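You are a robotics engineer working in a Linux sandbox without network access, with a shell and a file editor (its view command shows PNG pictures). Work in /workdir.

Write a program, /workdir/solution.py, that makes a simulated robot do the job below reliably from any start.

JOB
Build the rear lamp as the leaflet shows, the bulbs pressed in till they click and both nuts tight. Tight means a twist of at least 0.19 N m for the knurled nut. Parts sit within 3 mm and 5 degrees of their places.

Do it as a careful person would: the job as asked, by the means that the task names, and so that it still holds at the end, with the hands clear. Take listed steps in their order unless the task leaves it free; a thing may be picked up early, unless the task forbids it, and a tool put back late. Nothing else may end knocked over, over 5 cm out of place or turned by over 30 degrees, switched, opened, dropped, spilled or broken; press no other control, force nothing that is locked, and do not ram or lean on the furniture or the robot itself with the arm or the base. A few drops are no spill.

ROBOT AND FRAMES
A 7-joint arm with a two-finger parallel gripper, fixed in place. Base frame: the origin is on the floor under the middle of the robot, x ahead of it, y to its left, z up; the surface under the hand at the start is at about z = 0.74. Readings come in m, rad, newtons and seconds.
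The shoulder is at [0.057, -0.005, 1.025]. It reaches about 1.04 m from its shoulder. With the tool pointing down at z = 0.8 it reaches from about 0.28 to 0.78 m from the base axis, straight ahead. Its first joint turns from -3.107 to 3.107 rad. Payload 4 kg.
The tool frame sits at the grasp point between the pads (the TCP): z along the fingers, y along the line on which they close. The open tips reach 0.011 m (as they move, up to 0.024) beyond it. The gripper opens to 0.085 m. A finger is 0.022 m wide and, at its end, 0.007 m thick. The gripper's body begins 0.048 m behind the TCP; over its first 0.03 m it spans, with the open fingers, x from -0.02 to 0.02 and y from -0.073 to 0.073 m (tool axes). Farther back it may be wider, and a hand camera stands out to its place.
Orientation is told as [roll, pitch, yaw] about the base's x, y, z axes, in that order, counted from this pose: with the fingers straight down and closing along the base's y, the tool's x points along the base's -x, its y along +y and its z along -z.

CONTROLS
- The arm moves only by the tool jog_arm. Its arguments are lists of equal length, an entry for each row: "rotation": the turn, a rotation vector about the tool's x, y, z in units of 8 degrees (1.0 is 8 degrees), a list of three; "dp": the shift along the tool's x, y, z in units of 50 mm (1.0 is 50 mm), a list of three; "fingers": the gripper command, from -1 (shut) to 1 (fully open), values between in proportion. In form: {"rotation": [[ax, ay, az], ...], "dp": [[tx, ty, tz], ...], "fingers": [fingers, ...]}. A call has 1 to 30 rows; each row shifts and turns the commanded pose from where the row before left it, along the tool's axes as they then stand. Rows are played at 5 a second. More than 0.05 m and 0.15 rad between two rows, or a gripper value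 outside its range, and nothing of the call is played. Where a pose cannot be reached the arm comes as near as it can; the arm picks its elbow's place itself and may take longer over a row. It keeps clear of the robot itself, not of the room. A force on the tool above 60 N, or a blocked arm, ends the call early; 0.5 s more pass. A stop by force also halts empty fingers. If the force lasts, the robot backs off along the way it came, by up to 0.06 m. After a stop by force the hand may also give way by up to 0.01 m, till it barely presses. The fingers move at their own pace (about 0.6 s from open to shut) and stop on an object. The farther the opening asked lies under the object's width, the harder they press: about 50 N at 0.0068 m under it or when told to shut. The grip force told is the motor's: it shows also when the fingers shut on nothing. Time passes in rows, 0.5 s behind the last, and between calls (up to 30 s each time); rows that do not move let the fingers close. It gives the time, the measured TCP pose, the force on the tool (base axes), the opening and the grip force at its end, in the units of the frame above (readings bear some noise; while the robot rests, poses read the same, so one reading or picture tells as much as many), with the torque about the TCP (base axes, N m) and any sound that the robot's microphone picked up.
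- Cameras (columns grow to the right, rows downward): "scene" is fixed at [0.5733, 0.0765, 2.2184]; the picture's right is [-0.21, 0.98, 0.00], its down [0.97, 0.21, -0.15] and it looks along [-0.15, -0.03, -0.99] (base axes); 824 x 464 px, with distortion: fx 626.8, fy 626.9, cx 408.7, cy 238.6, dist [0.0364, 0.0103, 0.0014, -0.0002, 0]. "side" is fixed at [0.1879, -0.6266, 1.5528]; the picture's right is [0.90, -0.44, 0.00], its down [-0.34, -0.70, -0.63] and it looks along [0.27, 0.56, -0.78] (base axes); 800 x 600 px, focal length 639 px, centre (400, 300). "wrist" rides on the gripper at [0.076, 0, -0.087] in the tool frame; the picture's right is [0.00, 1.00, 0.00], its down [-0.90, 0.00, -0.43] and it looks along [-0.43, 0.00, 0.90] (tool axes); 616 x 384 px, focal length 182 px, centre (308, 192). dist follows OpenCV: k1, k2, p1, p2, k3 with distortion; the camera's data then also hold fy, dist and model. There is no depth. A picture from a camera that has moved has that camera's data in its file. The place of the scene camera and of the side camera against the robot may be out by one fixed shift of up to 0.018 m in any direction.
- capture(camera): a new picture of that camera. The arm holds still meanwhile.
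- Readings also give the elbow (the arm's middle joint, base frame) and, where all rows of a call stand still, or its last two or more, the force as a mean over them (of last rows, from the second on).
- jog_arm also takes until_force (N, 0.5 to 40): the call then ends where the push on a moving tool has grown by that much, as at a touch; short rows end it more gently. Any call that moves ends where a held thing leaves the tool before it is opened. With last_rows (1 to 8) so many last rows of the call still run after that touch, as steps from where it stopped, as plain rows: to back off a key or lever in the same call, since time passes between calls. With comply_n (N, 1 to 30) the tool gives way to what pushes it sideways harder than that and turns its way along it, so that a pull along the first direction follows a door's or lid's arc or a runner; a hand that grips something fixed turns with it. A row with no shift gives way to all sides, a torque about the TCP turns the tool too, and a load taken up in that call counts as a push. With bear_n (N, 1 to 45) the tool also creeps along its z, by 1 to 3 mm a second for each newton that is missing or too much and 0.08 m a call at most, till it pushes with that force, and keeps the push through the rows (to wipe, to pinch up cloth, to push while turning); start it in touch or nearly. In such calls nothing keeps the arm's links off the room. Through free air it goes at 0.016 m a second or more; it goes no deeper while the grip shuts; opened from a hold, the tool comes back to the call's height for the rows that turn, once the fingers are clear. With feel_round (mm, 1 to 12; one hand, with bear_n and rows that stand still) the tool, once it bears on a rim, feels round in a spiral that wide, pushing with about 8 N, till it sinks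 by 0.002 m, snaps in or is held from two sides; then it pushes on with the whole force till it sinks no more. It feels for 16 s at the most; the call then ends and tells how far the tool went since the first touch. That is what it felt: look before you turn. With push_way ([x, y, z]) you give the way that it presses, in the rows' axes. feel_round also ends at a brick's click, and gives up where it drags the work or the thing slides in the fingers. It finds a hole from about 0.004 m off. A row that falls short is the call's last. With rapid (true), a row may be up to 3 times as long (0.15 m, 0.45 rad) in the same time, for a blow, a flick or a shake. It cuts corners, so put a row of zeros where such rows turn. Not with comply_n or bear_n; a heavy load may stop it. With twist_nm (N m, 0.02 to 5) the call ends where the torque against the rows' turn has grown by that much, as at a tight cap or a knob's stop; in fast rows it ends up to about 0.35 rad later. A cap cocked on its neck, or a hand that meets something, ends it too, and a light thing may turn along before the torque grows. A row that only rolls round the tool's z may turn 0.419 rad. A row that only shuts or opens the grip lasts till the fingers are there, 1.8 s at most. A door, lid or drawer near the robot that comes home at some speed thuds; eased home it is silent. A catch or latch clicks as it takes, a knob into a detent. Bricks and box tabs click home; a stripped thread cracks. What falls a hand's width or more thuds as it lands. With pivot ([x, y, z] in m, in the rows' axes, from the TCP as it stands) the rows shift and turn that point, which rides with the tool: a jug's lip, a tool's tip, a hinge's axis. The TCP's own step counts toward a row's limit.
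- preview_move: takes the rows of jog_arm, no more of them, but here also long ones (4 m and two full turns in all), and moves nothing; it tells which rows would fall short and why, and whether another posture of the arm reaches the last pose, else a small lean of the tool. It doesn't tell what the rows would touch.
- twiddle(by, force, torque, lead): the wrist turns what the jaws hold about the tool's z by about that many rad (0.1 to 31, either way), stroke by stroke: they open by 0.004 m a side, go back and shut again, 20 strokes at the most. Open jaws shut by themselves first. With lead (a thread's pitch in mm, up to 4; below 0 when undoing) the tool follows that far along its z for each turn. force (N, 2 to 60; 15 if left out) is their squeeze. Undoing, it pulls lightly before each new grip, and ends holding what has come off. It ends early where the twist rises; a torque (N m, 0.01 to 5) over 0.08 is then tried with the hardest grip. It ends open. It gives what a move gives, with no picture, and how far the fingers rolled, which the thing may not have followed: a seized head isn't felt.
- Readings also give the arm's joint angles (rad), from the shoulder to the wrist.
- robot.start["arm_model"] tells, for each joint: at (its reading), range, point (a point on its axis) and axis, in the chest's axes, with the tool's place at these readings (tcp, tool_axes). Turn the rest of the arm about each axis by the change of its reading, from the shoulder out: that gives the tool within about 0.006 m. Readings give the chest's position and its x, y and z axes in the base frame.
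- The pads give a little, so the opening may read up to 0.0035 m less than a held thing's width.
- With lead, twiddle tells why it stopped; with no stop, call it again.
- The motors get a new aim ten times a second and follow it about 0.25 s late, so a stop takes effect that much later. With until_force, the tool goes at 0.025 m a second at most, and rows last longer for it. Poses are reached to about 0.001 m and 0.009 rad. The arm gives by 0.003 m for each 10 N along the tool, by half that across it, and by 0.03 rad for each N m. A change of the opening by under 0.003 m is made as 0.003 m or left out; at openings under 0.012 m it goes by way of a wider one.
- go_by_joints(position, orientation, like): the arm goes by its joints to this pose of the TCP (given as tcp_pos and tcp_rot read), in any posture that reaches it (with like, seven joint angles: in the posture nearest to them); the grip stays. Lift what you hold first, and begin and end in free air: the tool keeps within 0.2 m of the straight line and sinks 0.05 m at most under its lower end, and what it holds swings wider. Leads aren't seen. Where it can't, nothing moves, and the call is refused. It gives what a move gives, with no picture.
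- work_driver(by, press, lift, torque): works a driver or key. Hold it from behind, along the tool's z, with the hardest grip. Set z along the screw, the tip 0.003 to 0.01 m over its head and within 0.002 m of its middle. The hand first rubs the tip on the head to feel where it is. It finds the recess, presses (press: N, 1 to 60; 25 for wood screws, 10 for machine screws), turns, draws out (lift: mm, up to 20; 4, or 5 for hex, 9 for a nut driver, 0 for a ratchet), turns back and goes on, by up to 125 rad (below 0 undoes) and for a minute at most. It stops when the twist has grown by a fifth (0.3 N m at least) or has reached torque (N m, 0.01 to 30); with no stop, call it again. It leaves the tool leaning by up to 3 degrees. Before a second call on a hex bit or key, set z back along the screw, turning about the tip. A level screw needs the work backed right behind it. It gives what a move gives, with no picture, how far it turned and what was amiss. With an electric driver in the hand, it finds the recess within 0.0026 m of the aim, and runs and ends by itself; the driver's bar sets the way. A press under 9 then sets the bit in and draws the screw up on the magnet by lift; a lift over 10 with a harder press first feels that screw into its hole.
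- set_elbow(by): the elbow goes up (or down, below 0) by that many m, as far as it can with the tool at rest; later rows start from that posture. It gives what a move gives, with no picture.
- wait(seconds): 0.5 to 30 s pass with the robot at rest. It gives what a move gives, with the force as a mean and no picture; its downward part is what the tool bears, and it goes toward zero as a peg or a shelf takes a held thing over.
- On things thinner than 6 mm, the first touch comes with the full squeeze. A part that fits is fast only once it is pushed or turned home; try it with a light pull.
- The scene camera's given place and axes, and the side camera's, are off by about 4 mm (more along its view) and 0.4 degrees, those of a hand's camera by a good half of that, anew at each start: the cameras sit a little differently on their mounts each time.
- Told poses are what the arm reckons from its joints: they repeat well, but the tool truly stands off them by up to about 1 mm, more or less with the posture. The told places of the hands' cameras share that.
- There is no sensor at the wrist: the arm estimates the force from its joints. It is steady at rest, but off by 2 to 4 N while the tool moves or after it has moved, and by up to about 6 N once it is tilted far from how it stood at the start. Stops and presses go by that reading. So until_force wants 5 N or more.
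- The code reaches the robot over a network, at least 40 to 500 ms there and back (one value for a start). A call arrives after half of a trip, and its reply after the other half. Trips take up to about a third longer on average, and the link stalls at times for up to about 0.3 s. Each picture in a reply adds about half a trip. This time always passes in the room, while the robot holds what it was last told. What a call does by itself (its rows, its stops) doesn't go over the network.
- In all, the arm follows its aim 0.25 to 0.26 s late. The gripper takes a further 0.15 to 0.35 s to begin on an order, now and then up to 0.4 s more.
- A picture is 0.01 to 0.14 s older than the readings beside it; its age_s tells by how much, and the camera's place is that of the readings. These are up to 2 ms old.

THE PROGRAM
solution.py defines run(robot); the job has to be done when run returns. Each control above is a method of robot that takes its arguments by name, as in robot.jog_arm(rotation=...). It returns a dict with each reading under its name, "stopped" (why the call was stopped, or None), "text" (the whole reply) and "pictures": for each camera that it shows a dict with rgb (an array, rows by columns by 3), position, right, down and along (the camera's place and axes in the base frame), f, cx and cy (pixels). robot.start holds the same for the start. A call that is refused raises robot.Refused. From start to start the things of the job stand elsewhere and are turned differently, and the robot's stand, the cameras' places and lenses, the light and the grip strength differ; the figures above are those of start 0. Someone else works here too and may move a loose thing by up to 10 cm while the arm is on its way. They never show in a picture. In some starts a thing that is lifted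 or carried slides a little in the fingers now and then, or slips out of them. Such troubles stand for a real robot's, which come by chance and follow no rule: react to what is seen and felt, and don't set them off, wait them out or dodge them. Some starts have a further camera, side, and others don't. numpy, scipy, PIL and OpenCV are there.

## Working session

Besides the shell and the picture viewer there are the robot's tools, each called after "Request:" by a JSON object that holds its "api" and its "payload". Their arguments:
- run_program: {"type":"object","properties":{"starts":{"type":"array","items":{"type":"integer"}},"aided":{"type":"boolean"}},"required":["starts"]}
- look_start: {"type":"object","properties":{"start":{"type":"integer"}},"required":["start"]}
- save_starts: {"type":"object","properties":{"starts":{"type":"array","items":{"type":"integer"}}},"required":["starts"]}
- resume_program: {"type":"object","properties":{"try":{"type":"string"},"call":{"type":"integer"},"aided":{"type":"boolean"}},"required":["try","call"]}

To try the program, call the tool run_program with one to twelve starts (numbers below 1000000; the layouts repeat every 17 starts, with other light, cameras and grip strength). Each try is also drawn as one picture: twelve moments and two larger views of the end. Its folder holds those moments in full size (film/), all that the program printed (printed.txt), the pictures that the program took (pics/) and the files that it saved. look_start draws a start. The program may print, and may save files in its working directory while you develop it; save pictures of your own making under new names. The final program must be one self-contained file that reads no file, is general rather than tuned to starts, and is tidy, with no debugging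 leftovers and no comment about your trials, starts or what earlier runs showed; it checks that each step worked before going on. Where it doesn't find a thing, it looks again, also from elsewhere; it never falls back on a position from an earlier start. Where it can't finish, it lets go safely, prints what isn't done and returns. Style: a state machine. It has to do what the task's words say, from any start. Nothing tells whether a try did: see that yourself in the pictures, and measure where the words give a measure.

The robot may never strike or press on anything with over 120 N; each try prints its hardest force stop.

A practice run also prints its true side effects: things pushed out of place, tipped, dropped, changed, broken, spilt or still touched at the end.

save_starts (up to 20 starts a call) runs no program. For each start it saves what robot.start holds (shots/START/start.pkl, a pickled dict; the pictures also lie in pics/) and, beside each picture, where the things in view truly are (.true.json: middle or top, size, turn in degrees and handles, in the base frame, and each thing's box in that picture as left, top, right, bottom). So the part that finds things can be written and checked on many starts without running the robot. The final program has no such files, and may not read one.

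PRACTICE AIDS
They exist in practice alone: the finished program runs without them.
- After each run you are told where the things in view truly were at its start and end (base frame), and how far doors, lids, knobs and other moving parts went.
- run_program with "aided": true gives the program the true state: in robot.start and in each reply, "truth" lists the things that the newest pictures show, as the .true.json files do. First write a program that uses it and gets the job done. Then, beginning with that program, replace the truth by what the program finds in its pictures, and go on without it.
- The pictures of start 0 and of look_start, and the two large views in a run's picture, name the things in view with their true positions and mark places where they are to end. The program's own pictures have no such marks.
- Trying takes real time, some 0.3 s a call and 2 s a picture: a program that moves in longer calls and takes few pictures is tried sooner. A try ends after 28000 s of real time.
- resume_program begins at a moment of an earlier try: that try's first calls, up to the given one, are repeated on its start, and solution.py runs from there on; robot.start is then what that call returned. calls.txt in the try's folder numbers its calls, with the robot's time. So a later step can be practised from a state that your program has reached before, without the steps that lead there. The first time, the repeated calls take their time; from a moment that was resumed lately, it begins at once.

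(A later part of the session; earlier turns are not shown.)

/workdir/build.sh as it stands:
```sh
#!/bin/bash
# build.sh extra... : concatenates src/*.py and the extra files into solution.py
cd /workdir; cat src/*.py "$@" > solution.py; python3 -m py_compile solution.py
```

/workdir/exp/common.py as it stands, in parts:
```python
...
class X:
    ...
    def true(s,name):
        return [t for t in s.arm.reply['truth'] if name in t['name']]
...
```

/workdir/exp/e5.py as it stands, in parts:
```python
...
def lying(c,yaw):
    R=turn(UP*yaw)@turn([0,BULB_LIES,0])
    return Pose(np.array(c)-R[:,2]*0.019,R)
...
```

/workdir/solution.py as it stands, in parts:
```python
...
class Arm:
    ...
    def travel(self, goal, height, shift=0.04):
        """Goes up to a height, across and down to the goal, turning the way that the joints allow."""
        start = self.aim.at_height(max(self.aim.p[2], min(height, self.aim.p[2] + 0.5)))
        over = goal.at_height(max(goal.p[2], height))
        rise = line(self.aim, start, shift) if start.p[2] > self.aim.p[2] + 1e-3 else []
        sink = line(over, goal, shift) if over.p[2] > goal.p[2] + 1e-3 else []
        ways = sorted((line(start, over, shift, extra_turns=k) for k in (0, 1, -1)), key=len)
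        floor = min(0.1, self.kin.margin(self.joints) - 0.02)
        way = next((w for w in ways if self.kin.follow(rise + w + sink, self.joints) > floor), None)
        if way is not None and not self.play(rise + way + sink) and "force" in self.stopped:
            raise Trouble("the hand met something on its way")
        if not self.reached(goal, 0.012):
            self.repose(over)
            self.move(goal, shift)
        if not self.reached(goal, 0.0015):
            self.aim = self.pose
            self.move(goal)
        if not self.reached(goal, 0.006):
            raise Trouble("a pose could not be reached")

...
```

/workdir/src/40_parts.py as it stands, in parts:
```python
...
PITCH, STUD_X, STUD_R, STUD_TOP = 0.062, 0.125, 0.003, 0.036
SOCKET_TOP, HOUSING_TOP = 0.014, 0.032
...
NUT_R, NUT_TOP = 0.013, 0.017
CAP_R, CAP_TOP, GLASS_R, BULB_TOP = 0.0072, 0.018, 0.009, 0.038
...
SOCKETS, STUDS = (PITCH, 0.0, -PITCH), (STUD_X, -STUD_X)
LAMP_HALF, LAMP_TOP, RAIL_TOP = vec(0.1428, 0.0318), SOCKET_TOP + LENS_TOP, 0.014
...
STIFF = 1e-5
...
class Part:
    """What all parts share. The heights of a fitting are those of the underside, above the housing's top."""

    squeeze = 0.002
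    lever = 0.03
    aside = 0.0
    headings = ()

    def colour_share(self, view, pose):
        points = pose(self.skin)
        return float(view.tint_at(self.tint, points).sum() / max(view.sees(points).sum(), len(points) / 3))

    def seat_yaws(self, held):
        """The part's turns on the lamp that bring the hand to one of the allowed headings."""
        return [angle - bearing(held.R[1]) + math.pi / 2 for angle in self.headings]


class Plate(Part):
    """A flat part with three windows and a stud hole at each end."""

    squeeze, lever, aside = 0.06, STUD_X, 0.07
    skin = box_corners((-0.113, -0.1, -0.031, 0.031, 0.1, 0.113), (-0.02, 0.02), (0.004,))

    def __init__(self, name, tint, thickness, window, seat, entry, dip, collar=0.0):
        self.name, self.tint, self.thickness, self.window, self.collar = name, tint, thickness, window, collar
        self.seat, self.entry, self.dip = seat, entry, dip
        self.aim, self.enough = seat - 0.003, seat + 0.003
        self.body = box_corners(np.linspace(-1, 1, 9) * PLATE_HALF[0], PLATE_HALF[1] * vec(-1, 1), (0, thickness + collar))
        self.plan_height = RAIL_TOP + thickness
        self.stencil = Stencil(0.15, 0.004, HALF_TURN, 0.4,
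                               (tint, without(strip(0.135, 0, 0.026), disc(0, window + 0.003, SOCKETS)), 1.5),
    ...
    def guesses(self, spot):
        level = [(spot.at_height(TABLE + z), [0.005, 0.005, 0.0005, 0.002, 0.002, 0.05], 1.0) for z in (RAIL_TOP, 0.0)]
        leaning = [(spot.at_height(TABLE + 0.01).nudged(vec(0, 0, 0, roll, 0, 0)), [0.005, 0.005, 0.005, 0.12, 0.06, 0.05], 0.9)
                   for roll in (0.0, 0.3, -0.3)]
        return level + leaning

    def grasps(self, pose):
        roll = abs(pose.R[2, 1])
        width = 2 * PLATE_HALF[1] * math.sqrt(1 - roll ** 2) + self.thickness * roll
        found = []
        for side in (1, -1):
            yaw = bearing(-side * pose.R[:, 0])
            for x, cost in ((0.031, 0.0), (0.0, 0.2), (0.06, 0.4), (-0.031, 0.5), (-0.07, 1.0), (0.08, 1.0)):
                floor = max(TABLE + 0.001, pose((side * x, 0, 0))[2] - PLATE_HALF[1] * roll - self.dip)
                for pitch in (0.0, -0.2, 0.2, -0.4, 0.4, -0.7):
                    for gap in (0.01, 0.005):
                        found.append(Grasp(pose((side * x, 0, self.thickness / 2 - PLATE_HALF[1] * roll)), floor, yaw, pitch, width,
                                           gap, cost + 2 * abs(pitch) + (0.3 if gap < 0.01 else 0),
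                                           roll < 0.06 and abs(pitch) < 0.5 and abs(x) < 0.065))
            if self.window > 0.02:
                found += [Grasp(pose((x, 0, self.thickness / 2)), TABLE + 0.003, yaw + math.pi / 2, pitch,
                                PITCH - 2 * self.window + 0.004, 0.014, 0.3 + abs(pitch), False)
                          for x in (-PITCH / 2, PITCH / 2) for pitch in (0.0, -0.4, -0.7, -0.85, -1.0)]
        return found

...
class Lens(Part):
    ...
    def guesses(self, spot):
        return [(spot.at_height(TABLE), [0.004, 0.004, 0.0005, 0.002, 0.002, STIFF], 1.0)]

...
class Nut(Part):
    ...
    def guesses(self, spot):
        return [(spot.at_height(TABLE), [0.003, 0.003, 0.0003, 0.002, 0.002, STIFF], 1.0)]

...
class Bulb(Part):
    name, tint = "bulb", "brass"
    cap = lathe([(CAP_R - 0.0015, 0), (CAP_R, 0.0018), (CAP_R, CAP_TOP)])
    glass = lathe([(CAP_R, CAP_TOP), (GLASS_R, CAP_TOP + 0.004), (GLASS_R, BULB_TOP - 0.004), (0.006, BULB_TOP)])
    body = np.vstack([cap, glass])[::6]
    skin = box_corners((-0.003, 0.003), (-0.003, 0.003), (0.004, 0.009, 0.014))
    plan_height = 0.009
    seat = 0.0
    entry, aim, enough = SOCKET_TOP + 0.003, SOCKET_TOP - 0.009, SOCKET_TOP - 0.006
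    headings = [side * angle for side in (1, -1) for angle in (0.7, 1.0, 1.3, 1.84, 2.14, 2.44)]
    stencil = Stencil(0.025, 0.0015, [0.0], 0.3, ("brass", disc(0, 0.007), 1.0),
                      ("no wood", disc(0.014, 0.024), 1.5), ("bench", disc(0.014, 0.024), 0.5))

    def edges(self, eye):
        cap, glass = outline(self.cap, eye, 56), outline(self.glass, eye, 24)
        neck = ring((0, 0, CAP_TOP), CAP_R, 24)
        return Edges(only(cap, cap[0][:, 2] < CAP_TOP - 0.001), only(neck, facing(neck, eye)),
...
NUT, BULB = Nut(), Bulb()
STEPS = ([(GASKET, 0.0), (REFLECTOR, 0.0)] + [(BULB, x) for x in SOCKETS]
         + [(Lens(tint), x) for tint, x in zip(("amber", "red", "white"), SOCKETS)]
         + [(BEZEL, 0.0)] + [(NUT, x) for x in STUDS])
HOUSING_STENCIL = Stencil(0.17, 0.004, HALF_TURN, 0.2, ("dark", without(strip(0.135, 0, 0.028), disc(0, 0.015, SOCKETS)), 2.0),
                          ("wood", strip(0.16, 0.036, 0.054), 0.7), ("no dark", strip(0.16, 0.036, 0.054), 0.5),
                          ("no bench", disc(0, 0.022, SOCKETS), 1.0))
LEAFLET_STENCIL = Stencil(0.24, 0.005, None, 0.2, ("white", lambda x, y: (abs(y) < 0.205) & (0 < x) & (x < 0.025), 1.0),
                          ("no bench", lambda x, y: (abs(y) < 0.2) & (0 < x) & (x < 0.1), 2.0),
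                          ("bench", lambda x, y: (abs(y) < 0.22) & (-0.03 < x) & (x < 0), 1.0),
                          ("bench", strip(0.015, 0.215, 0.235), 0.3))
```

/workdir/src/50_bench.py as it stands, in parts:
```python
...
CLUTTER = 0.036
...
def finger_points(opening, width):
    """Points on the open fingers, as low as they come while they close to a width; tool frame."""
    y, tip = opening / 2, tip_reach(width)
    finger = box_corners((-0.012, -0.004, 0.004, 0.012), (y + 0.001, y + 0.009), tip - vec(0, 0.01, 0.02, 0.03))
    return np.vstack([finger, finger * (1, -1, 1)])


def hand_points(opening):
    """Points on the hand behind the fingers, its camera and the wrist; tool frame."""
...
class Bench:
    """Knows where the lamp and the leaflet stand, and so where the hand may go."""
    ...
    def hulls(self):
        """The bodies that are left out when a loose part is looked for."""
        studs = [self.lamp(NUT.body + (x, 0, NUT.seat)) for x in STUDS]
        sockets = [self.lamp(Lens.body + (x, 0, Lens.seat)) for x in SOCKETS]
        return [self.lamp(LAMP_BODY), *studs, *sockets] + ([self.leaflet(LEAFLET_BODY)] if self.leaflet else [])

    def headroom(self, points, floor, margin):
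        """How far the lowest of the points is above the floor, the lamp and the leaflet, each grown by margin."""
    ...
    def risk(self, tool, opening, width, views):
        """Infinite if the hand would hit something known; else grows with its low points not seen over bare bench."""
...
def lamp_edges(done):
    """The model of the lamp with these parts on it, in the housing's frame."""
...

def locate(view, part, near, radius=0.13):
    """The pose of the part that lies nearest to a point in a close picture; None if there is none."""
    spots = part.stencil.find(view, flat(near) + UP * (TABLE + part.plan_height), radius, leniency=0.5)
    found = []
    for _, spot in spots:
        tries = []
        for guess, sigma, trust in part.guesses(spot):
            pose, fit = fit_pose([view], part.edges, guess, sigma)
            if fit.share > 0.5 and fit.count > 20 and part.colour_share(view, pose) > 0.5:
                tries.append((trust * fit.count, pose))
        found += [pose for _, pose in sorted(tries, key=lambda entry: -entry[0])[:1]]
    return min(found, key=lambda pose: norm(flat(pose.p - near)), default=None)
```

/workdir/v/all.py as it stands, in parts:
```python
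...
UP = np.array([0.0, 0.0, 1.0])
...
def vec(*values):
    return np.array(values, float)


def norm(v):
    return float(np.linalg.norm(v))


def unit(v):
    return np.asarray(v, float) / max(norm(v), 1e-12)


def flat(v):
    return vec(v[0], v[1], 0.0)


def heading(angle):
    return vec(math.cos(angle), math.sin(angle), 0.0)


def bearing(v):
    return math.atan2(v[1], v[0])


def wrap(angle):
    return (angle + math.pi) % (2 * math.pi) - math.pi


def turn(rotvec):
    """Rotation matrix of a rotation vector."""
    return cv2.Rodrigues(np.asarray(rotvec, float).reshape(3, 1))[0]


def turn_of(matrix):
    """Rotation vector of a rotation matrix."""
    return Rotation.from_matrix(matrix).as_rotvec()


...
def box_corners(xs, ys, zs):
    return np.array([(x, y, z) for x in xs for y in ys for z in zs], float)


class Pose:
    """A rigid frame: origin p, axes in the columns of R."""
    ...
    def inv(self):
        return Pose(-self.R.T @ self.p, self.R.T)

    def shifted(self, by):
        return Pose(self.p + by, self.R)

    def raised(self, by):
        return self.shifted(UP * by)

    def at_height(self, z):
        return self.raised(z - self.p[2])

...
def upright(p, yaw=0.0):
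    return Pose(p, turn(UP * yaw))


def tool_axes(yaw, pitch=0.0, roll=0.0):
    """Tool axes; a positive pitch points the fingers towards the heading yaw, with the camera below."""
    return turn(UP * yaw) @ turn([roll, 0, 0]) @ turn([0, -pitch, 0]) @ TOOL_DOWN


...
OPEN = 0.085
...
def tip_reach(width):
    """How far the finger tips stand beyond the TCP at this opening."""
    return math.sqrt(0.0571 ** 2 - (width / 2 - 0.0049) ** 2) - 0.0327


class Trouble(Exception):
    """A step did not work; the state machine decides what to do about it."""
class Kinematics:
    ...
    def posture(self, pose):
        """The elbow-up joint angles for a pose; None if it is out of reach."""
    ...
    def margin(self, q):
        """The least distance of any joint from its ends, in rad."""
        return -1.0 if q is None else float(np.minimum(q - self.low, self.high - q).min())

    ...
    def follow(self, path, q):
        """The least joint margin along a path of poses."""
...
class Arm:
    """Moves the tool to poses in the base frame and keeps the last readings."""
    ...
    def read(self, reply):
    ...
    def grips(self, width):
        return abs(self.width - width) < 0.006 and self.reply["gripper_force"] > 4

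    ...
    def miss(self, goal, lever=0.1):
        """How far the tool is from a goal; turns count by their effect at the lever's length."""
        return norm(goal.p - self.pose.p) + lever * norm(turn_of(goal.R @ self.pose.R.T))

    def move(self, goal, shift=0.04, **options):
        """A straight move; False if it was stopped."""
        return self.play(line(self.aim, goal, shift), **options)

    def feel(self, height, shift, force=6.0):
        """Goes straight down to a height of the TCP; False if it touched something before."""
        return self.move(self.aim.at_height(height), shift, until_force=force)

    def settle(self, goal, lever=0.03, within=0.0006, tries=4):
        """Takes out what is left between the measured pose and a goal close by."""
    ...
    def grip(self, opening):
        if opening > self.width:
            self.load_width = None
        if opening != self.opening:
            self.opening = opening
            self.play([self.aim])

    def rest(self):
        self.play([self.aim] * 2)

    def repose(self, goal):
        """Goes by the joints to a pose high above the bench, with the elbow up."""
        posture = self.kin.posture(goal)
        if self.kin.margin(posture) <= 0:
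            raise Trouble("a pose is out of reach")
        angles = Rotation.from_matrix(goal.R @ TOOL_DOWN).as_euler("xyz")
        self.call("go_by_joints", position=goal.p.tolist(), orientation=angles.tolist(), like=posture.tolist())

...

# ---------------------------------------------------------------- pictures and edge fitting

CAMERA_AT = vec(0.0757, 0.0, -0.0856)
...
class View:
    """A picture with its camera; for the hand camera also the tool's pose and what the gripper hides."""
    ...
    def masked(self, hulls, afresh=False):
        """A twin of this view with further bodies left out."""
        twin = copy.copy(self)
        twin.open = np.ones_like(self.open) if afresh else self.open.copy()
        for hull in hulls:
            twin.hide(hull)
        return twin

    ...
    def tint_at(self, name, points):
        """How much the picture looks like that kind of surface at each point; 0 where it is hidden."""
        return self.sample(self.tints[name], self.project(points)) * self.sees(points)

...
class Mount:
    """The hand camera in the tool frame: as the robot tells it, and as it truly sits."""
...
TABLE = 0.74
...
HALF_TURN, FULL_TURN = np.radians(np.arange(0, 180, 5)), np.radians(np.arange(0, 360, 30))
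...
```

View /workdir/v/a.png

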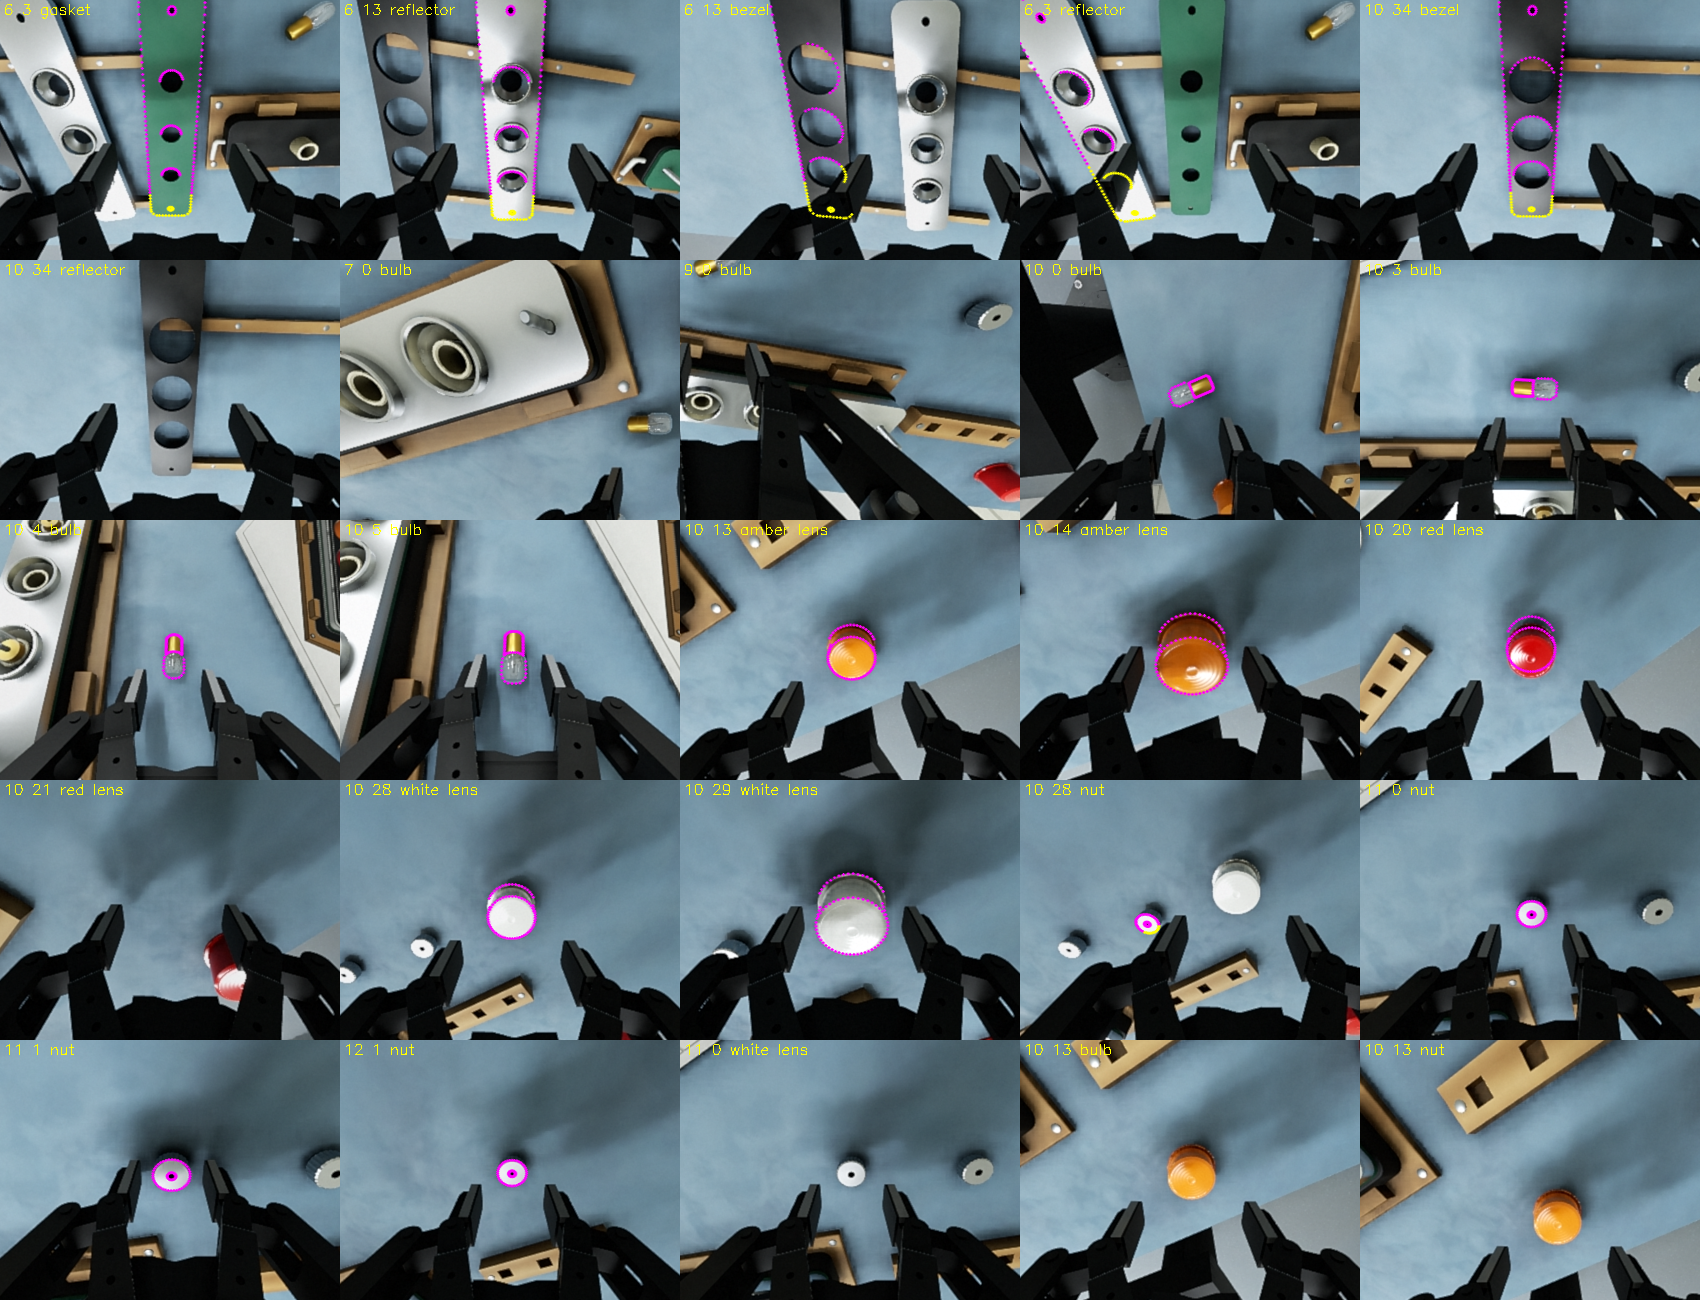

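```bash
cd /workdir; python3 - <<'EOF'
p='/workdir/src/40_parts.py'; s=open(p).read()
s=s.replace('''        return [(spot.at_height(TABLE), [0.004, 0.004, 0.0005, 0.002, 0.002, STIFF], 1.0)]''','''        return [(spot.at_height(TABLE).shifted(by), [0.004, 0.004, 0.0005, 0.002, 0.002, STIFF], 1.0)
                for by in box_corners((0, -0.007, 0.007), (0, -0.007, 0.007), (0,))]''')
s=s.replace('''        return [(spot.at_height(TABLE), [0.003, 0.003, 0.0003, 0.002, 0.002, STIFF], 1.0)]''','''        return [(spot.at_height(TABLE).shifted(by), [0.003, 0.003, 0.0003, 0.002, 0.002, STIFF], 1.0)
                for by in box_corners((0, -0.004, 0.004), (0, -0.004, 0.004), (0,))]''')
s=s.replace('''    headings = ()

''','''    headings = ()
    play = (0.002, 0.002, 0.0003, 0.002, 0.002, STIFF)

''')
s=s.replace('''    squeeze, lever, aside = 0.06, STUD_X, 0.07
''','''    squeeze, lever, aside = 0.06, STUD_X, 0.07
    play = (0.002, 0.002, 0.0005, 0.01, 0.005, 0.02)
''')
s=s.replace('''    plan_height = 0.009
''','''    plan_height = 0.009
    play = (0.0005, 0.002, 0.002, 0.1, 0.02, STIFF)
''')
open(p,'w').write(s)
p='/workdir/src/50_bench.py'; s=open(p).read()
i=s.index('def locate(')
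s=s[:i]+'''def looks_right(view, part, pose, fit):
    return fit.share > 0.55 and fit.count > 20 and part.colour_share(view, pose) > 0.45


def locate(view, part, near, radius=0.13):
    """The pose of such a part near a point, from a close picture; None if there is none."""
    found = []
    for score, spot in part.stencil.find(view, flat(near) + UP * (TABLE + part.plan_height), radius, leniency=0.4):
        fits = [(*fit_pose([view], part.edges, guess, sigma), trust) for guess, sigma, trust in part.guesses(spot)]
        pose, fit, _ = max(fits, key=lambda entry: entry[1].count * entry[2])
        if looks_right(view, part, pose, fit):
            found.append((fit.share + score - norm(flat(pose.p - near)), pose))
    return max(found, key=lambda entry: entry[0])[1] if found else None


'''
open(p,'w').write(s)
EOF
cat > src/60_job.py <<'EOF'
# ---------------------------------------------------------------- the hand with its camera

HIGH = 1.12
LOOKOUTS = (-0.35, 1.4)


class Hand:
    """Moves the arm round the bench, carries a part and takes the pictures."""

    def __init__(self, robot):
        self.robot, self.arm, self.bench, self.mount = robot, Arm(robot), Bench(), Mount()
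        self.fixed = {name: np.zeros(3) for name in robot.start["pictures"] if name != "wrist"}
        self.part, self.held = None, None

    @property
    def carries(self):
        return self.arm.load_width is not None

    def points(self):
        own = [finger_points(self.arm.width, self.arm.width), hand_points(self.arm.width)]
        return np.vstack(own + ([self.held(self.part.body)] if self.carries else []))

    def azimuth(self, point):
        return bearing(point - self.arm.kin.shoulder)

    def go(self, goal):
        """Travels to a pose over everything that stands on the bench."""
        arm = self.arm
        least = min(0.1, arm.kin.margin(arm.joints) - 0.02)
        routes = self.bench.routes(arm.aim, goal, self.points(), arm.kin.shoulder)
        route = next((r for r in routes if arm.kin.follow(r, arm.joints) > least), None)
        if route and not arm.play(route) and "force" in arm.stopped:
            raise Trouble("the hand met something on its way")
        if arm.miss(goal) > 0.015:
            self.rise()
            arm.repose(self.lookout(self.azimuth(goal.p)))
            routes = self.bench.routes(arm.aim, goal, self.points(), arm.kin.shoulder)
            arm.play(max(routes, key=lambda r: min(0.1, arm.kin.follow(r, arm.joints))))
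        if arm.miss(goal, 0.0) > 0.002:
            arm.aim = arm.pose
            arm.move(goal)
        if arm.miss(goal) > 0.008:
            raise Trouble("a pose could not be reached")

    def rise(self):
        """Goes up clear of the bench and draws in."""
        arm = self.arm
        arm.move(arm.aim.at_height(max(arm.aim.p[2], TABLE + 0.12)))
        outwards = flat(arm.aim.p - arm.kin.shoulder)
        arm.move(arm.aim.shifted(-unit(outwards) * max(0.0, norm(outwards) - 0.5)).at_height(HIGH))

    def lookout(self, azimuth):
        return Pose(flat(self.arm.kin.shoulder) + 0.4 * heading(azimuth) + UP * HIGH, tool_axes(azimuth + math.pi, -0.5))

    def look(self):
        self.arm.rest()
        return View(self.robot.capture(camera="wrist")["pictures"]["wrist"], self.arm.width, self.mount)

    def look_round(self):
        """New pictures from the fixed cameras, by name, with the arm left out."""
        views = {}
        for name, shift in self.fixed.items():
            views[name] = View(self.robot.capture(camera=name)["pictures"][name]).masked(self.arm.hulls())
            views[name].camera = views[name].told.shifted(shift)
        return views

    def viewpoint(self, target, distance, yaw, pitch, slant):
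        """The tool's pose that puts the camera at a distance from a target, looking down at that slant."""
        sight = tool_axes(yaw, slant)[:, 2]
        return Pose(target - distance * sight, tool_axes(yaw, pitch)) @ Pose(-CAMERA_AT)

    def look_at(self, target, distance=0.2):
        """Goes to look at a point from above, as straight down as it can."""
        outwards, options = self.azimuth(target) + math.pi, []
        for swivel in (0.0, 0.8, -0.8, 1.6, -1.6):
            for pitch, slant in ((-0.35, 0.0), (0.0, 0.1), (-0.6, -0.3), (-0.85, -0.5), (0.0, 0.4), (0.3, 0.4)):
                for farther in (0.0, 0.04):
                    pose = self.viewpoint(target, distance + farther, outwards + swivel, pitch, slant)
                    if self.bench.headroom(pose(self.points()), TABLE + CLUTTER + 0.012, 0.015) > 0:
                        ease = self.arm.kin.ease(pose)
                        options.append((abs(slant) + 0.3 * abs(swivel) + 5 * farther - ease + 10 * (ease < 0), pose))
        if not options:
            raise Trouble("no place to look from")
        self.go(min(options, key=lambda option: option[0])[1])
        return self.look()

    def close(self, part, width, held):
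        self.arm.grip(max(0.0, width - part.squeeze))
        if not self.arm.grips(width):
            raise Trouble(f"the fingers did not close on the {part.name}")
        self.part, self.held, self.arm.load_width = part, held, self.arm.width

    def look_at_load(self):
        """Takes a picture and finds the carried part in the hand anew; returns the view with the part left out."""
        view = self.look()
        (held, fit), (slid, loose) = (fit_held(view, self.part, self.held, looseness) for looseness in (1, 6))
        if loose.count > 1.15 * fit.count + 3:
            held, fit = fit_held(view, self.part, slid, 1)
        if fit.share < 0.45:
            raise Trouble(f"the {self.part.name} sits askew in the hand")
        self.held = held
        return view.masked([(view.tool @ held)(self.part.body)])

    def let_go(self, gap=0.006):
        self.arm.grip(min(OPEN, self.arm.width + 2 * gap))
        self.arm.move(self.arm.aim.raised(0.06), 0.02)


# ---------------------------------------------------------------- the state machine

ATTEMPTS = 8
THREAD = 0.001
RUN_DOWN = 35.0
TORQUES = (0.4, 0.3, 0.25)
NUDGES = ((0, 0), (0, 0), (1, 0), (-1, 0), (0, 1), (0, -1))


class Stuck(Exception):
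    """The job cannot be finished."""


class Job:
    """Each state is a method that does one thing, checks it and returns the next state."""

    def __init__(self, robot):
        self.hand = Hand(robot)
        self.arm, self.bench, self.kin = self.hand.arm, self.hand.bench, self.hand.arm.kin
        self.done = []
        self.tight = False
        self.troubles = 0
        self.fittings = 0
        self.hint = None
        self.failed_grasps = []
        self.rail_places = []
        self.survey_views = []
        self.resume = self.survey
        self.pose, self.view, self.choice, self.resting_place = None, None, None, None

    @property
    def part(self):
        return STEPS[len(self.done)][0]

    @property
    def x(self):
        return STEPS[len(self.done)][1]

    def run(self):
        state = self.survey
        while state:
            try:
                state = state()
            except Trouble as trouble:
                print(f"trouble: {trouble}")
                self.troubles += 1
                state = self.recover if self.troubles <= ATTEMPTS else self.give_up
            except Stuck as reason:
                print(f"stuck: {reason}")
                state = self.give_up

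    # ------------------------------------------------------------ getting to know the bench

    def survey(self):
        """Finds the housing roughly, from two places of the arm."""
        self.arm.grip(0.078)
        self.hand.rise()
        here = self.hand.azimuth(self.arm.pose.p)
        self.survey_views = []
        for azimuth in sorted(LOOKOUTS, key=lambda angle: abs(angle - here)):
            self.arm.repose(self.hand.lookout(azimuth + 0.15 * self.troubles))
            self.survey_views += [("wrist", self.hand.look()), *self.hand.look_round().items()]
        middle = flat(self.kin.shoulder) + UP * (TABLE + HOUSING_TOP)
        found = [spot for _, view in self.survey_views for spot in HOUSING_STENCIL.find(view, middle, 0.7)]
        if not found:
            raise Trouble("the housing is not in sight")
        lamp = max(found, key=lambda spot: spot[0])[1]
        amber_left = np.cross(lamp.p - middle, lamp.R[:, 0])[2] > 0
        self.bench.lamp = upright(lamp.p, lamp.yaw + (0 if amber_left else math.pi))
        self.find_leaflet([view for _, view in self.survey_views])
        return self.calibrate

    def find_leaflet(self, views):
        behind = self.bench.lamp.at_height(TABLE) @ upright((0, -0.25, 0), -math.pi / 2)
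        yaws = behind.yaw + np.radians(np.arange(-40, 41, 4))
        found = [spot for view in views for spot in LEAFLET_STENCIL.find(view, behind.p, 0.25, yaws)]
        if not found:
            raise Trouble("the leaflet is not in sight")
        self.bench.leaflet = max(found, key=lambda spot: spot[0])[1]

    def calibrate(self):
        """Measures the housing from close by, and with it how the cameras truly sit."""
        hand, lamp = self.hand, self.bench.lamp
        hand.mount = Mount()
        spots = HOUSING_STENCIL.find(hand.look_at(lamp.p, 0.22), lamp.p, 0.06, lamp.yaw + np.radians(np.arange(-10, 11, 2)))
        if not spots:
            raise Trouble("the housing is not where it seemed to be")
        lamp, views = spots[0][1], []
        for swivel, pitch, slant in ((0.0, 0.3, 0.6), (0.0, 0.0, 0.1), (math.pi / 2, 0.0, 0.1)):
            hand.go(hand.viewpoint(lamp.p, 0.17, lamp.yaw + math.pi / 2 + swivel, pitch, slant))
            views.append(hand.look())
        hand.mount.true, lamp, fit = calibrate(views, hand.mount, lamp)
        if fit.share < 0.6:
            raise Trouble("the housing could not be measured")
        self.bench.lamp = lamp
        for name in hand.fixed:
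            spots = [spot for camera, view in self.survey_views if camera == name for spot in HOUSING_STENCIL.find(view, lamp.p, 0.04)]
            if spots:
                hand.fixed[name] += flat(lamp.p - max(spots, key=lambda spot: spot[0])[1].p)
        for camera, view in self.survey_views:
            if camera != "wrist":
                view.camera = view.told.shifted(hand.fixed[camera])
        self.find_leaflet([view for _, view in self.survey_views])
        return self.next_step

    def next_step(self):
        self.troubles, self.hint, self.failed_grasps = 0, None, []
        self.resume = self.find if len(self.done) < len(STEPS) else self.tighten
        return self.resume

    # ------------------------------------------------------------ finding and taking a part

    def spots(self, views, leniency):
        middle = self.bench.lamp.at_height(TABLE + self.part.plan_height).p
        found = [spot for view in views
                 for spot in self.part.stencil.find(view.masked(self.bench.hulls()), middle, 0.7, leniency=leniency)]
        return [spot.p for _, spot in sorted(found, key=lambda spot: -spot[0]) if norm(flat(spot.p - self.kin.shoulder)) < 1.05]

    def leads(self):
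        """Places where the part may be, likeliest first; each source is asked only when those before are used up."""
        hand, lamp = self.hand, self.bench.lamp
        if self.hint is not None:
            yield self.hint
        yield from self.spots(hand.look_round().values(), 1.5)[:2]
        for swivel in (1.0, -1.0):
            hand.go(hand.lookout(hand.azimuth(lamp.p) + swivel))
            yield from self.spots([hand.look(), *hand.look_round().values()], 1.0)[:3]
        for y, along in ((0.13, (0.0, -0.2, -0.4, -0.6)), (-0.12, (-0.6, -0.4, -0.2, 0.0, 0.2, 0.4)), (0.13, (0.4, 0.2))):
            yield from (lamp((x, y, 0)) for x in along)

    def find(self):
        """Goes from lead to lead till the hand camera shows the part."""
        self.arm.grip(0.078)
        visited = []
        for lead in self.leads():
            for _ in range(3):
                if any(norm(flat(lead - place)) < 0.03 for place in visited):
                    break
                visited.append(lead)
                self.view = self.hand.look_at(flat(lead) + UP * (TABLE + 0.01))
                self.pose = locate(self.view.masked(self.bench.hulls()), self.part, lead)
                if self.pose is None:
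                    break
                if norm(flat(self.pose.p - lead)) < 0.05:
                    self.hint = self.pose.p
                    return self.plan
                lead = self.pose.p
        raise Stuck(f"the {self.part.name} cannot be found")

    def fittings_for(self, held):
        """The ways to set the part on the lamp from this hold, as (ease, turn), best first."""
        found = []
        for yaw in self.part.seat_yaws(held):
            tool = self.bench.lamp @ upright((self.x, 0, self.part.entry), yaw) @ held.inv()
            if self.bench.headroom(tool(hand_points(0.04)), TABLE + CLUTTER, -0.01) > 0:
                found.append((self.kin.ease(tool) + 0.02 * self.kin.margin(self.kin.posture(tool)), yaw))
        return sorted((entry for entry in found if entry[0] > 0.1), reverse=True)

    def rated_grasps(self, pose, views, direct_only=False):
        """The grasps that the arm can make here, as (cost, number, direct), cheapest first."""
        rated = []
        for number, grasp in enumerate(self.part.grasps(pose)):
            if direct_only and not (grasp.direct and grasp.cost < 0.1):
                continue
            cost = grasp.cost + self.bench.risk(grasp.tool, grasp.opening, grasp.width, views)
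            cost += 2 * sum(norm(tool.p - grasp.tool.p) + 0.05 * norm(tool.R - grasp.tool.R) < 0.015 for tool in self.failed_grasps)
            ease = min(self.kin.ease(grasp.tool.raised(by)) for by in (0.0, 0.06)) if cost < math.inf else -1
            if ease > 0:
                direct = grasp.direct and bool(self.fittings_for(grasp.tool.inv() @ pose))
                rated.append((cost + 1 - ease + (0 if direct else 3), number, direct))
        return sorted(rated)

    def resting_places(self, pose, views):
        """Poses in which the part could be laid down on bare bench near the lamp, nearest first."""
        lamp, part = self.bench.lamp, self.part
        if isinstance(part, Plate):
            for place in self.rail_places:
                yield Pose(flat(place.p) + UP * (TABLE + RAIL_TOP), turn(UP * wrap(2 * (place.yaw - pose.yaw)) / 2) @ pose.R)
        spots = lamp.at_height(TABLE)(box_corners(np.arange(-0.45, 0.46, 0.03), np.arange(-0.15, 0.16, 0.03), (0,)))
        shape = (part.body - part.body.mean(0)) @ pose.R.T * (1, 1, 0)
        around = np.vstack([(shape + 0.035 * heading(angle)) * scale for angle in FULL_TURN for scale in (0.5, 1.0)])
        for spot in sorted(spots, key=lambda spot: norm(spot - pose.p)):
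            for yaw in sorted(wrap(FULL_TURN), key=abs):
                bare = np.max([view.tint_at("bench", upright(spot, yaw)(around)) for view in views], axis=0)
                if bare.min() > 0.5:
                    yield upright(flat(spot), yaw) @ pose.shifted(-flat(pose(part.body.mean(0))))

    def plan(self):
        """Chooses the grasp; where none leads to the lamp, also a place to lay the part down for a better one."""
        views = None
        for cost, self.choice, direct in self.rated_grasps(self.pose, [self.view])[:6]:
            self.resting_place = None
            if direct:
                return self.take
            views = views or [view.masked(self.bench.hulls()) for view in (self.view, *self.hand.look_round().values())]
            grasp = self.part.grasps(self.pose)[self.choice]
            for place in self.resting_places(self.pose, views):
                tool = place @ self.pose.inv() @ grasp.tool
                if self.kin.ease(tool) > 0.3 and self.bench.risk(tool, grasp.opening, grasp.width, views) < 1.0:
                    level = self.part.lying(place)
                    if any(cost < 0.7 for cost, _, _ in self.rated_grasps(level, views, True)[:1]):
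                        self.resting_place = place
                        return self.take
        raise Trouble(f"no way to take the {self.part.name}")

    def confirm(self, view):
        """Checks that the part is still where it was seen, and refines its pose."""
        pose, fit = fit_pose([view], self.part.edges, self.pose, self.part.play, (4, 3, 1.5, 1.5))
        if not looks_right(view, self.part, pose, fit):
            raise Trouble(f"the {self.part.name} is no longer where it was")
        self.pose = pose
        return self.part.grasps(pose)[self.choice]

    def take(self):
        """Lowers the open fingers round the part, closes them and lifts it."""
        hand, arm = self.hand, self.arm
        grasp = self.part.grasps(self.pose)[self.choice]
        above = grasp.tool.raised(TABLE + CLUTTER + 0.012 - grasp.tool(finger_points(grasp.opening, grasp.opening))[:, 2].min())
        arm.opening = grasp.opening
        hand.go(above)
        grasp = self.confirm(hand.look())
        arm.move(grasp.tool.at_height(above.p[2]))
        arm.feel(grasp.tool.p[2], 0.005, 7.0)
        if arm.pose.p[2] > grasp.tool.p[2] + 0.002:
            self.failed_grasps.append(grasp.tool)
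            raise Trouble(f"something is in the way beside the {self.part.name}")
        grasp = self.confirm(hand.look())
        arm.settle(grasp.tool)
        hand.close(self.part, grasp.width, arm.pose.inv() @ self.pose)
        arm.move(arm.aim.raised(0.03), 0.01)
        if isinstance(self.part, Plate) and self.pose.tilt < 0.03 and self.pose.p[2] > TABLE + RAIL_TOP / 2 and not self.resting_place:
            self.rail_places.append(self.pose)
        self.fittings = 0
        return self.lay_down if self.resting_place else self.bring

    def lay_down(self):
        """Sets the carried part on its resting place and lets go once it bears on it."""
        tool = self.resting_place @ self.hand.held.inv()
        self.hand.go(tool.raised(0.03))
        self.arm.feel(tool.p[2] - 0.025, 0.004)
        if not self.arm.stopped:
            raise Trouble("nothing bears the part there")
        self.hint = self.resting_place.p
        self.hand.let_go(0.008)
        return self.find

    # ------------------------------------------------------------ fitting a part

    def lamp_in(self, view):
        """The lamp as this picture shows it, which takes out what the arm's posture adds to the error."""
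        lamp = self.bench.lamp
        tall = [lamp(part.body + (x, 0, part.seat)) for part, x in self.done if not isinstance(part, Plate)]
        seen, fit = fit_pose([view.masked(tall)], lamp_edges(self.done), lamp, [0.001, 0.001, 0.0003, STIFF, STIFF, 0.003], (3, 1.5, 1.5))
        return seen if fit.share > 0.5 and fit.count > 30 else lamp

    def bring(self):
        """Carries the part to the lamp and lines it up just above its place."""
        hand, arm, part = self.hand, self.arm, self.part
        ways = self.fittings_for(hand.held)
        if not ways or self.fittings >= len(NUDGES):
            raise Trouble(f"the {part.name} does not go on from this hold")
        place = upright((self.x, 0, 0), ways[0][1])
        hover = place.raised(LAMP_TOP + 0.014)
        hand.go(self.bench.lamp @ hover.shifted(vec(0, part.aside, 0)) @ hand.held.inv())
        lamp = self.lamp_in(hand.look_at_load())
        arm.move(lamp @ hover @ hand.held.inv())
        entry = lamp @ place.raised(part.entry).shifted(0.0008 * vec(*NUDGES[self.fittings], 0))
        arm.move(entry @ hand.held.inv(), 0.005, until_force=7.0)
        hand.look_at_load()
        arm.settle(entry @ hand.held.inv(), part.lever)
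        self.fittings += 1
        return self.insert

    def insert(self):
        """Lowers the part by feel; if it does not go deep enough, draws it out for another go."""
        hand, arm, part = self.hand, self.arm, self.part
        start = arm.aim
        offset = start.p[2] - (arm.pose @ hand.held).p[2] + self.bench.lamp.p[2]
        arm.heard = ""
        if arm.feel(offset + max(part.aim, part.entry - 0.01), 0.001) and part.aim < part.entry - 0.01:
            arm.feel(offset + part.aim, 0.003 if part.entry - part.aim > 0.02 else 0.001)
        if arm.pose.p[2] - offset > part.enough:
            arm.move(start, 0.005)
            return self.bring
        if part is NUT:
            arm.load_width = None
            return self.run_down
        hand.let_go()
        return self.press if part is BULB else self.check

    def press(self):
        """Pushes the bulb home with the closed finger tips, a little harder each time, till it clicks."""
        hand, arm = self.hand, self.arm
        top = self.bench.lamp((self.x, 0, BULB_TOP + tip_reach(0.0)))
        arm.opening = 0.0
        hand.go(Pose(top + UP * 0.022, tool_axes(hand.azimuth(top) + math.pi)))
        arm.feel(top[2] - 0.003, 0.002)
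        for _ in range(18):
            if arm.heard or arm.force[2] > 52 or arm.pose.p[2] < top[2] - 0.008:
                break
            arm.move(arm.aim.raised(-0.002), 0.001)
        arm.move(Pose(top + UP * 0.04, arm.aim.R), 0.02)
        if not arm.heard:
            raise Trouble("the bulb did not click")
        arm.grip(0.05)
        return self.check

    def screw(self, angle, torque):
        """Turns the nut between the fingers by up to that angle; True if it stopped at the torque."""
        while angle > 0.5:
            self.arm.call("twiddle", by=min(angle, 31.0), force=15, torque=torque, lead=1000 * THREAD)
            self.arm.opening = self.arm.width
            if self.arm.stopped:
                return True
            angle -= max(self.arm.reply["fingers rolled"], 1.0)
        return False

    def run_down(self):
        """Runs the nut down to just above the bezel; drawn up alone, it would tip the bezel."""
        self.screw(RUN_DOWN, TORQUES[-1])
        self.hand.let_go(0.004)
        return self.check

    def seen_on_lamp(self, view, part, x):
        """The part's pose relative to its place on the lamp; None if the picture does not show it there."""
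        place = self.lamp_in(view) @ Pose((x, 0, part.seat))
        pose, fit = fit_pose([view], part.edges, place, [0.001, 0.001, 0.003, 0.02, 0.02, 0.01], (4, 3, 1.5, 1.5))
        return place.inv() @ pose if looks_right(view, part, pose, fit) else None

    def check(self):
        """Looks whether the part sits in its place."""
        off = self.seen_on_lamp(self.hand.look(), self.part, self.x)
        print(f"{self.part.name}: {'not seen' if off is None else (off.p * 1000).round(1)}")
        self.done.append(STEPS[len(self.done)])
        return self.next_step

    def tighten(self):
        """Draws the nuts up in turn till neither goes any farther."""
        hand, arm = self.hand, self.arm
        firm, torques = 0, list(TORQUES)
        for x in 4 * STUDS[::-1]:
            nut = self.bench.lamp((x, 0, NUT.seat + 0.006 + tip_reach(2 * NUT_R)))
            arm.opening = 0.044
            hand.go(Pose(nut + UP * 0.035, tool_axes(hand.azimuth(nut) + math.pi)))
            arm.feel(nut[2], 0.005, 7.0)
            arm.settle(Pose(nut, arm.aim.R))
            while not self.screw(14.0, torques[0]):
                torques.pop(0)
                if not torques:
                    raise Stuck("a nut does not get tight")
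            firm = firm + 1 if arm.reply["fingers rolled"] < 0.2 else 1
            hand.let_go(0.004)
            if firm == 3:
                self.tight = True
                return self.finish
        raise Stuck("the nuts do not stay tight")

    # ------------------------------------------------------------ troubles and the end

    def recover(self):
        """Frees the hand, so that the step can begin again."""
        hand, arm = self.hand, self.arm
        if hand.carries:
            self.put_aside()
        else:
            arm.grip(max(arm.opening, arm.width))
            arm.move(arm.aim.raised(0.05), 0.02)
        return self.resume

    def put_aside(self):
        self.resting_place = self.pose
        self.lay_down()

    def give_up(self):
        try:
            if self.hand.carries:
                self.put_aside()
        except Trouble as trouble:
            print(f"trouble: {trouble}")
        return self.finish

    def finish(self):
        """Takes the hand away and tells what is left to do."""
        try:
            self.hand.rise()
        except Trouble as trouble:
            print(f"trouble: {trouble}")
        left = [f"fit the {part.name}" for part, _ in STEPS[len(self.done):]] + ([] if self.tight else ["tighten the nuts"])
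        print("not done: " + ", ".join(left) if left else "the lamp is built")


def run(robot):
    Job(robot).run()
EOF
python3 - <<'EOF'
p='/workdir/src/40_parts.py'; s=open(p).read()
s=s.replace('''    def seat_yaws(self, held):
        """The part's''','''    def lying(self, pose):
        """How the part comes to rest when it is let go in this pose."""
        return upright(pose.p, pose.yaw)

    def seat_yaws(self, held):
        """The part's''')
s=s.replace('''    def grasps(self, pose):
        along, floor''','''    def lying(self, pose):
        return pose

    def grasps(self, pose):
        along, floor''')
open(p,'w').write(s)
EOF
cat > hooks.py <<'EOF'


# ==== practice hooks (never part of the final file)
import pickle, time, traceback
np.set_printoptions(precision=4, suppress=True, linewidth=220)
_S = {'shots': [], 'job': None, 'state': '', 'truth': None, 'n': 0}
def _true(part):
    return [t for t in (_S['truth'] or []) if part.name in t['name']]
class _Spy:
    def __init__(self, robot): self._r = robot; self.start = robot.start; self.Refused = robot.Refused
    def __getattr__(self, name):
        f = getattr(self._r, name)
        def call(**kw):
            r = f(**kw); _S['n'] += 1
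            if r.get('truth') is not None and (name == 'capture' and kw['camera'] == 'wrist'): _S['truth'] = r['truth']
            if name == 'capture':
                j = _S['job']; p = dict(r['pictures'][kw['camera']]); m = j.hand.mount
                p['rgb'] = cv2.imencode('.png', p['rgb'])[1]
                _S['shots'].append(dict(tag='%s %s' % (_S['state'], kw['camera']), pic=p, width=j.arm.width, mount=(m.true.p, m.true.R), cam=kw['camera'], call=_S['n'], truth=r.get('truth'), step=len(j.done),
                    joints=j.arm.joints, lamp=j.bench.lamp and (j.bench.lamp.p, j.bench.lamp.R), leaflet=j.bench.leaflet and (j.bench.leaflet.p, j.bench.leaflet.R), held=j.hand.held and (j.hand.held.p, j.hand.held.R), pose=j.pose and (j.pose.p, j.pose.R)))
            elif r.get('stopped') or r.get('heard') or name == 'twiddle':
                print('      #%d %s t=%.0f z=%.4f F=%s w=%.4f/%.0f stop=%r heard=%r %s' % (_S['n'], name, r['clock'], r['tcp_pos'][2], r['wrist_force'], r['width'], r['gripper_force'], r.get('stopped'), r.get('heard'), r.get('fingers rolled', '')))
            return r
        return call
def _wrap_state(name):
    f = getattr(Job, name)
    def g(self):
        _S['state'] = name; a = self.arm
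        print('[%s] step %d call %d shot %d t=%.0f p=%s q=%s' % (name, len(self.done), _S['n'], len(_S['shots']), a.reply['clock'], a.pose.p.round(3), a.joints.round(1)))
        t0 = time.process_time(); r = f(self)
        if name == 'survey' or name == 'calibrate':
            m = self.hand.mount
            print('    lamp', self.bench.lamp.p, round(self.bench.lamp.yaw, 4), 'leaflet', self.bench.leaflet.p, round(self.bench.leaflet.yaw, 2), 'mount', (m.true.p - m.told.p) * 1000, turn_of(m.true.R @ m.told.R.T) * 1000, self.hand.fixed)
        if name == 'find': print('    found', self.part.name, self.pose(self.part.body.mean(0)), 'tilt %.2f' % self.pose.tilt, [(t['centre'], t['tilt']) for t in _true(self.part)])
        if name == 'plan':
            g_ = self.part.grasps(self.pose)[self.choice]
            print('    grasp', self.choice, 'cost %.2f risk %.2f ease %.2f pitch %.2f w %.3f' % (g_.cost, self.bench.risk(g_.tool, g_.opening, g_.width, [self.view]), self.kin.ease(g_.tool), g_.tool.tilt, g_.width), 'rest', self.resting_place and self.resting_place.p, 'cpu %.1f' % (time.process_time() - t0))
        if name == 'bring': print('    lined up', (self.bench.lamp.inv() @ a.pose @ self.hand.held)([(0, 0, 0), (self.part.lever, 0, 0)]).ravel() * 1000)
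        if name == 'check' and _S['truth']: print('    true', [(self.bench.lamp.inv()(t['centre']) * 1000).round(1).tolist() + [t['tilt']] for t in _true(self.done[-1][0] if r == self.next_step else self.part)])
        return r
    g.__name__ = name; setattr(Job, name, g)
for _n in 'survey calibrate find plan take lay_down bring insert press run_down check tighten recover give_up finish'.split(): _wrap_state(_n)
_fp, _fh, _cal = fit_pose, fit_held, calibrate
def fit_pose(views, model, guess, sigma, reaches=(6, 3, 1.5, 1.5)):
    P, f = _fp(views, model, guess, sigma, reaches)
    if _S['state'] != 'find': print('      fit', np.round(f.x * 1000, 1), 'share %.2f n %d' % (f.share, f.count))
    return P, f
def fit_held(view, part, held, looseness):
    P, f = _fh(view, part, held, looseness); print('      held', looseness, np.round(f.x * 1000, 1), 'share %.2f n %d' % (f.share, f.count)); return P, f
def calibrate(views, mount, housing):
    r = _cal(views, mount, housing); print('      cal', np.round(r[2].x * 1000, 1), 'share %.2f n %d' % (r[2].share, r[2].count)); return r
def run(robot):
    job = _S['job'] = Job(_Spy(robot))
    try:
        if 'RESUME' in globals(): RESUME(job)
        job.run()
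    except Exception: traceback.print_exc(); print(traceback.format_exc())
    finally: pickle.dump(_S['shots'], open('shots.pkl', 'wb'))
EOF
sed -i 's/        state = self.survey$/        state = self.resume/' src/60_job.py; ./build.sh hooks.py && echo ok
```

```text
ok
```

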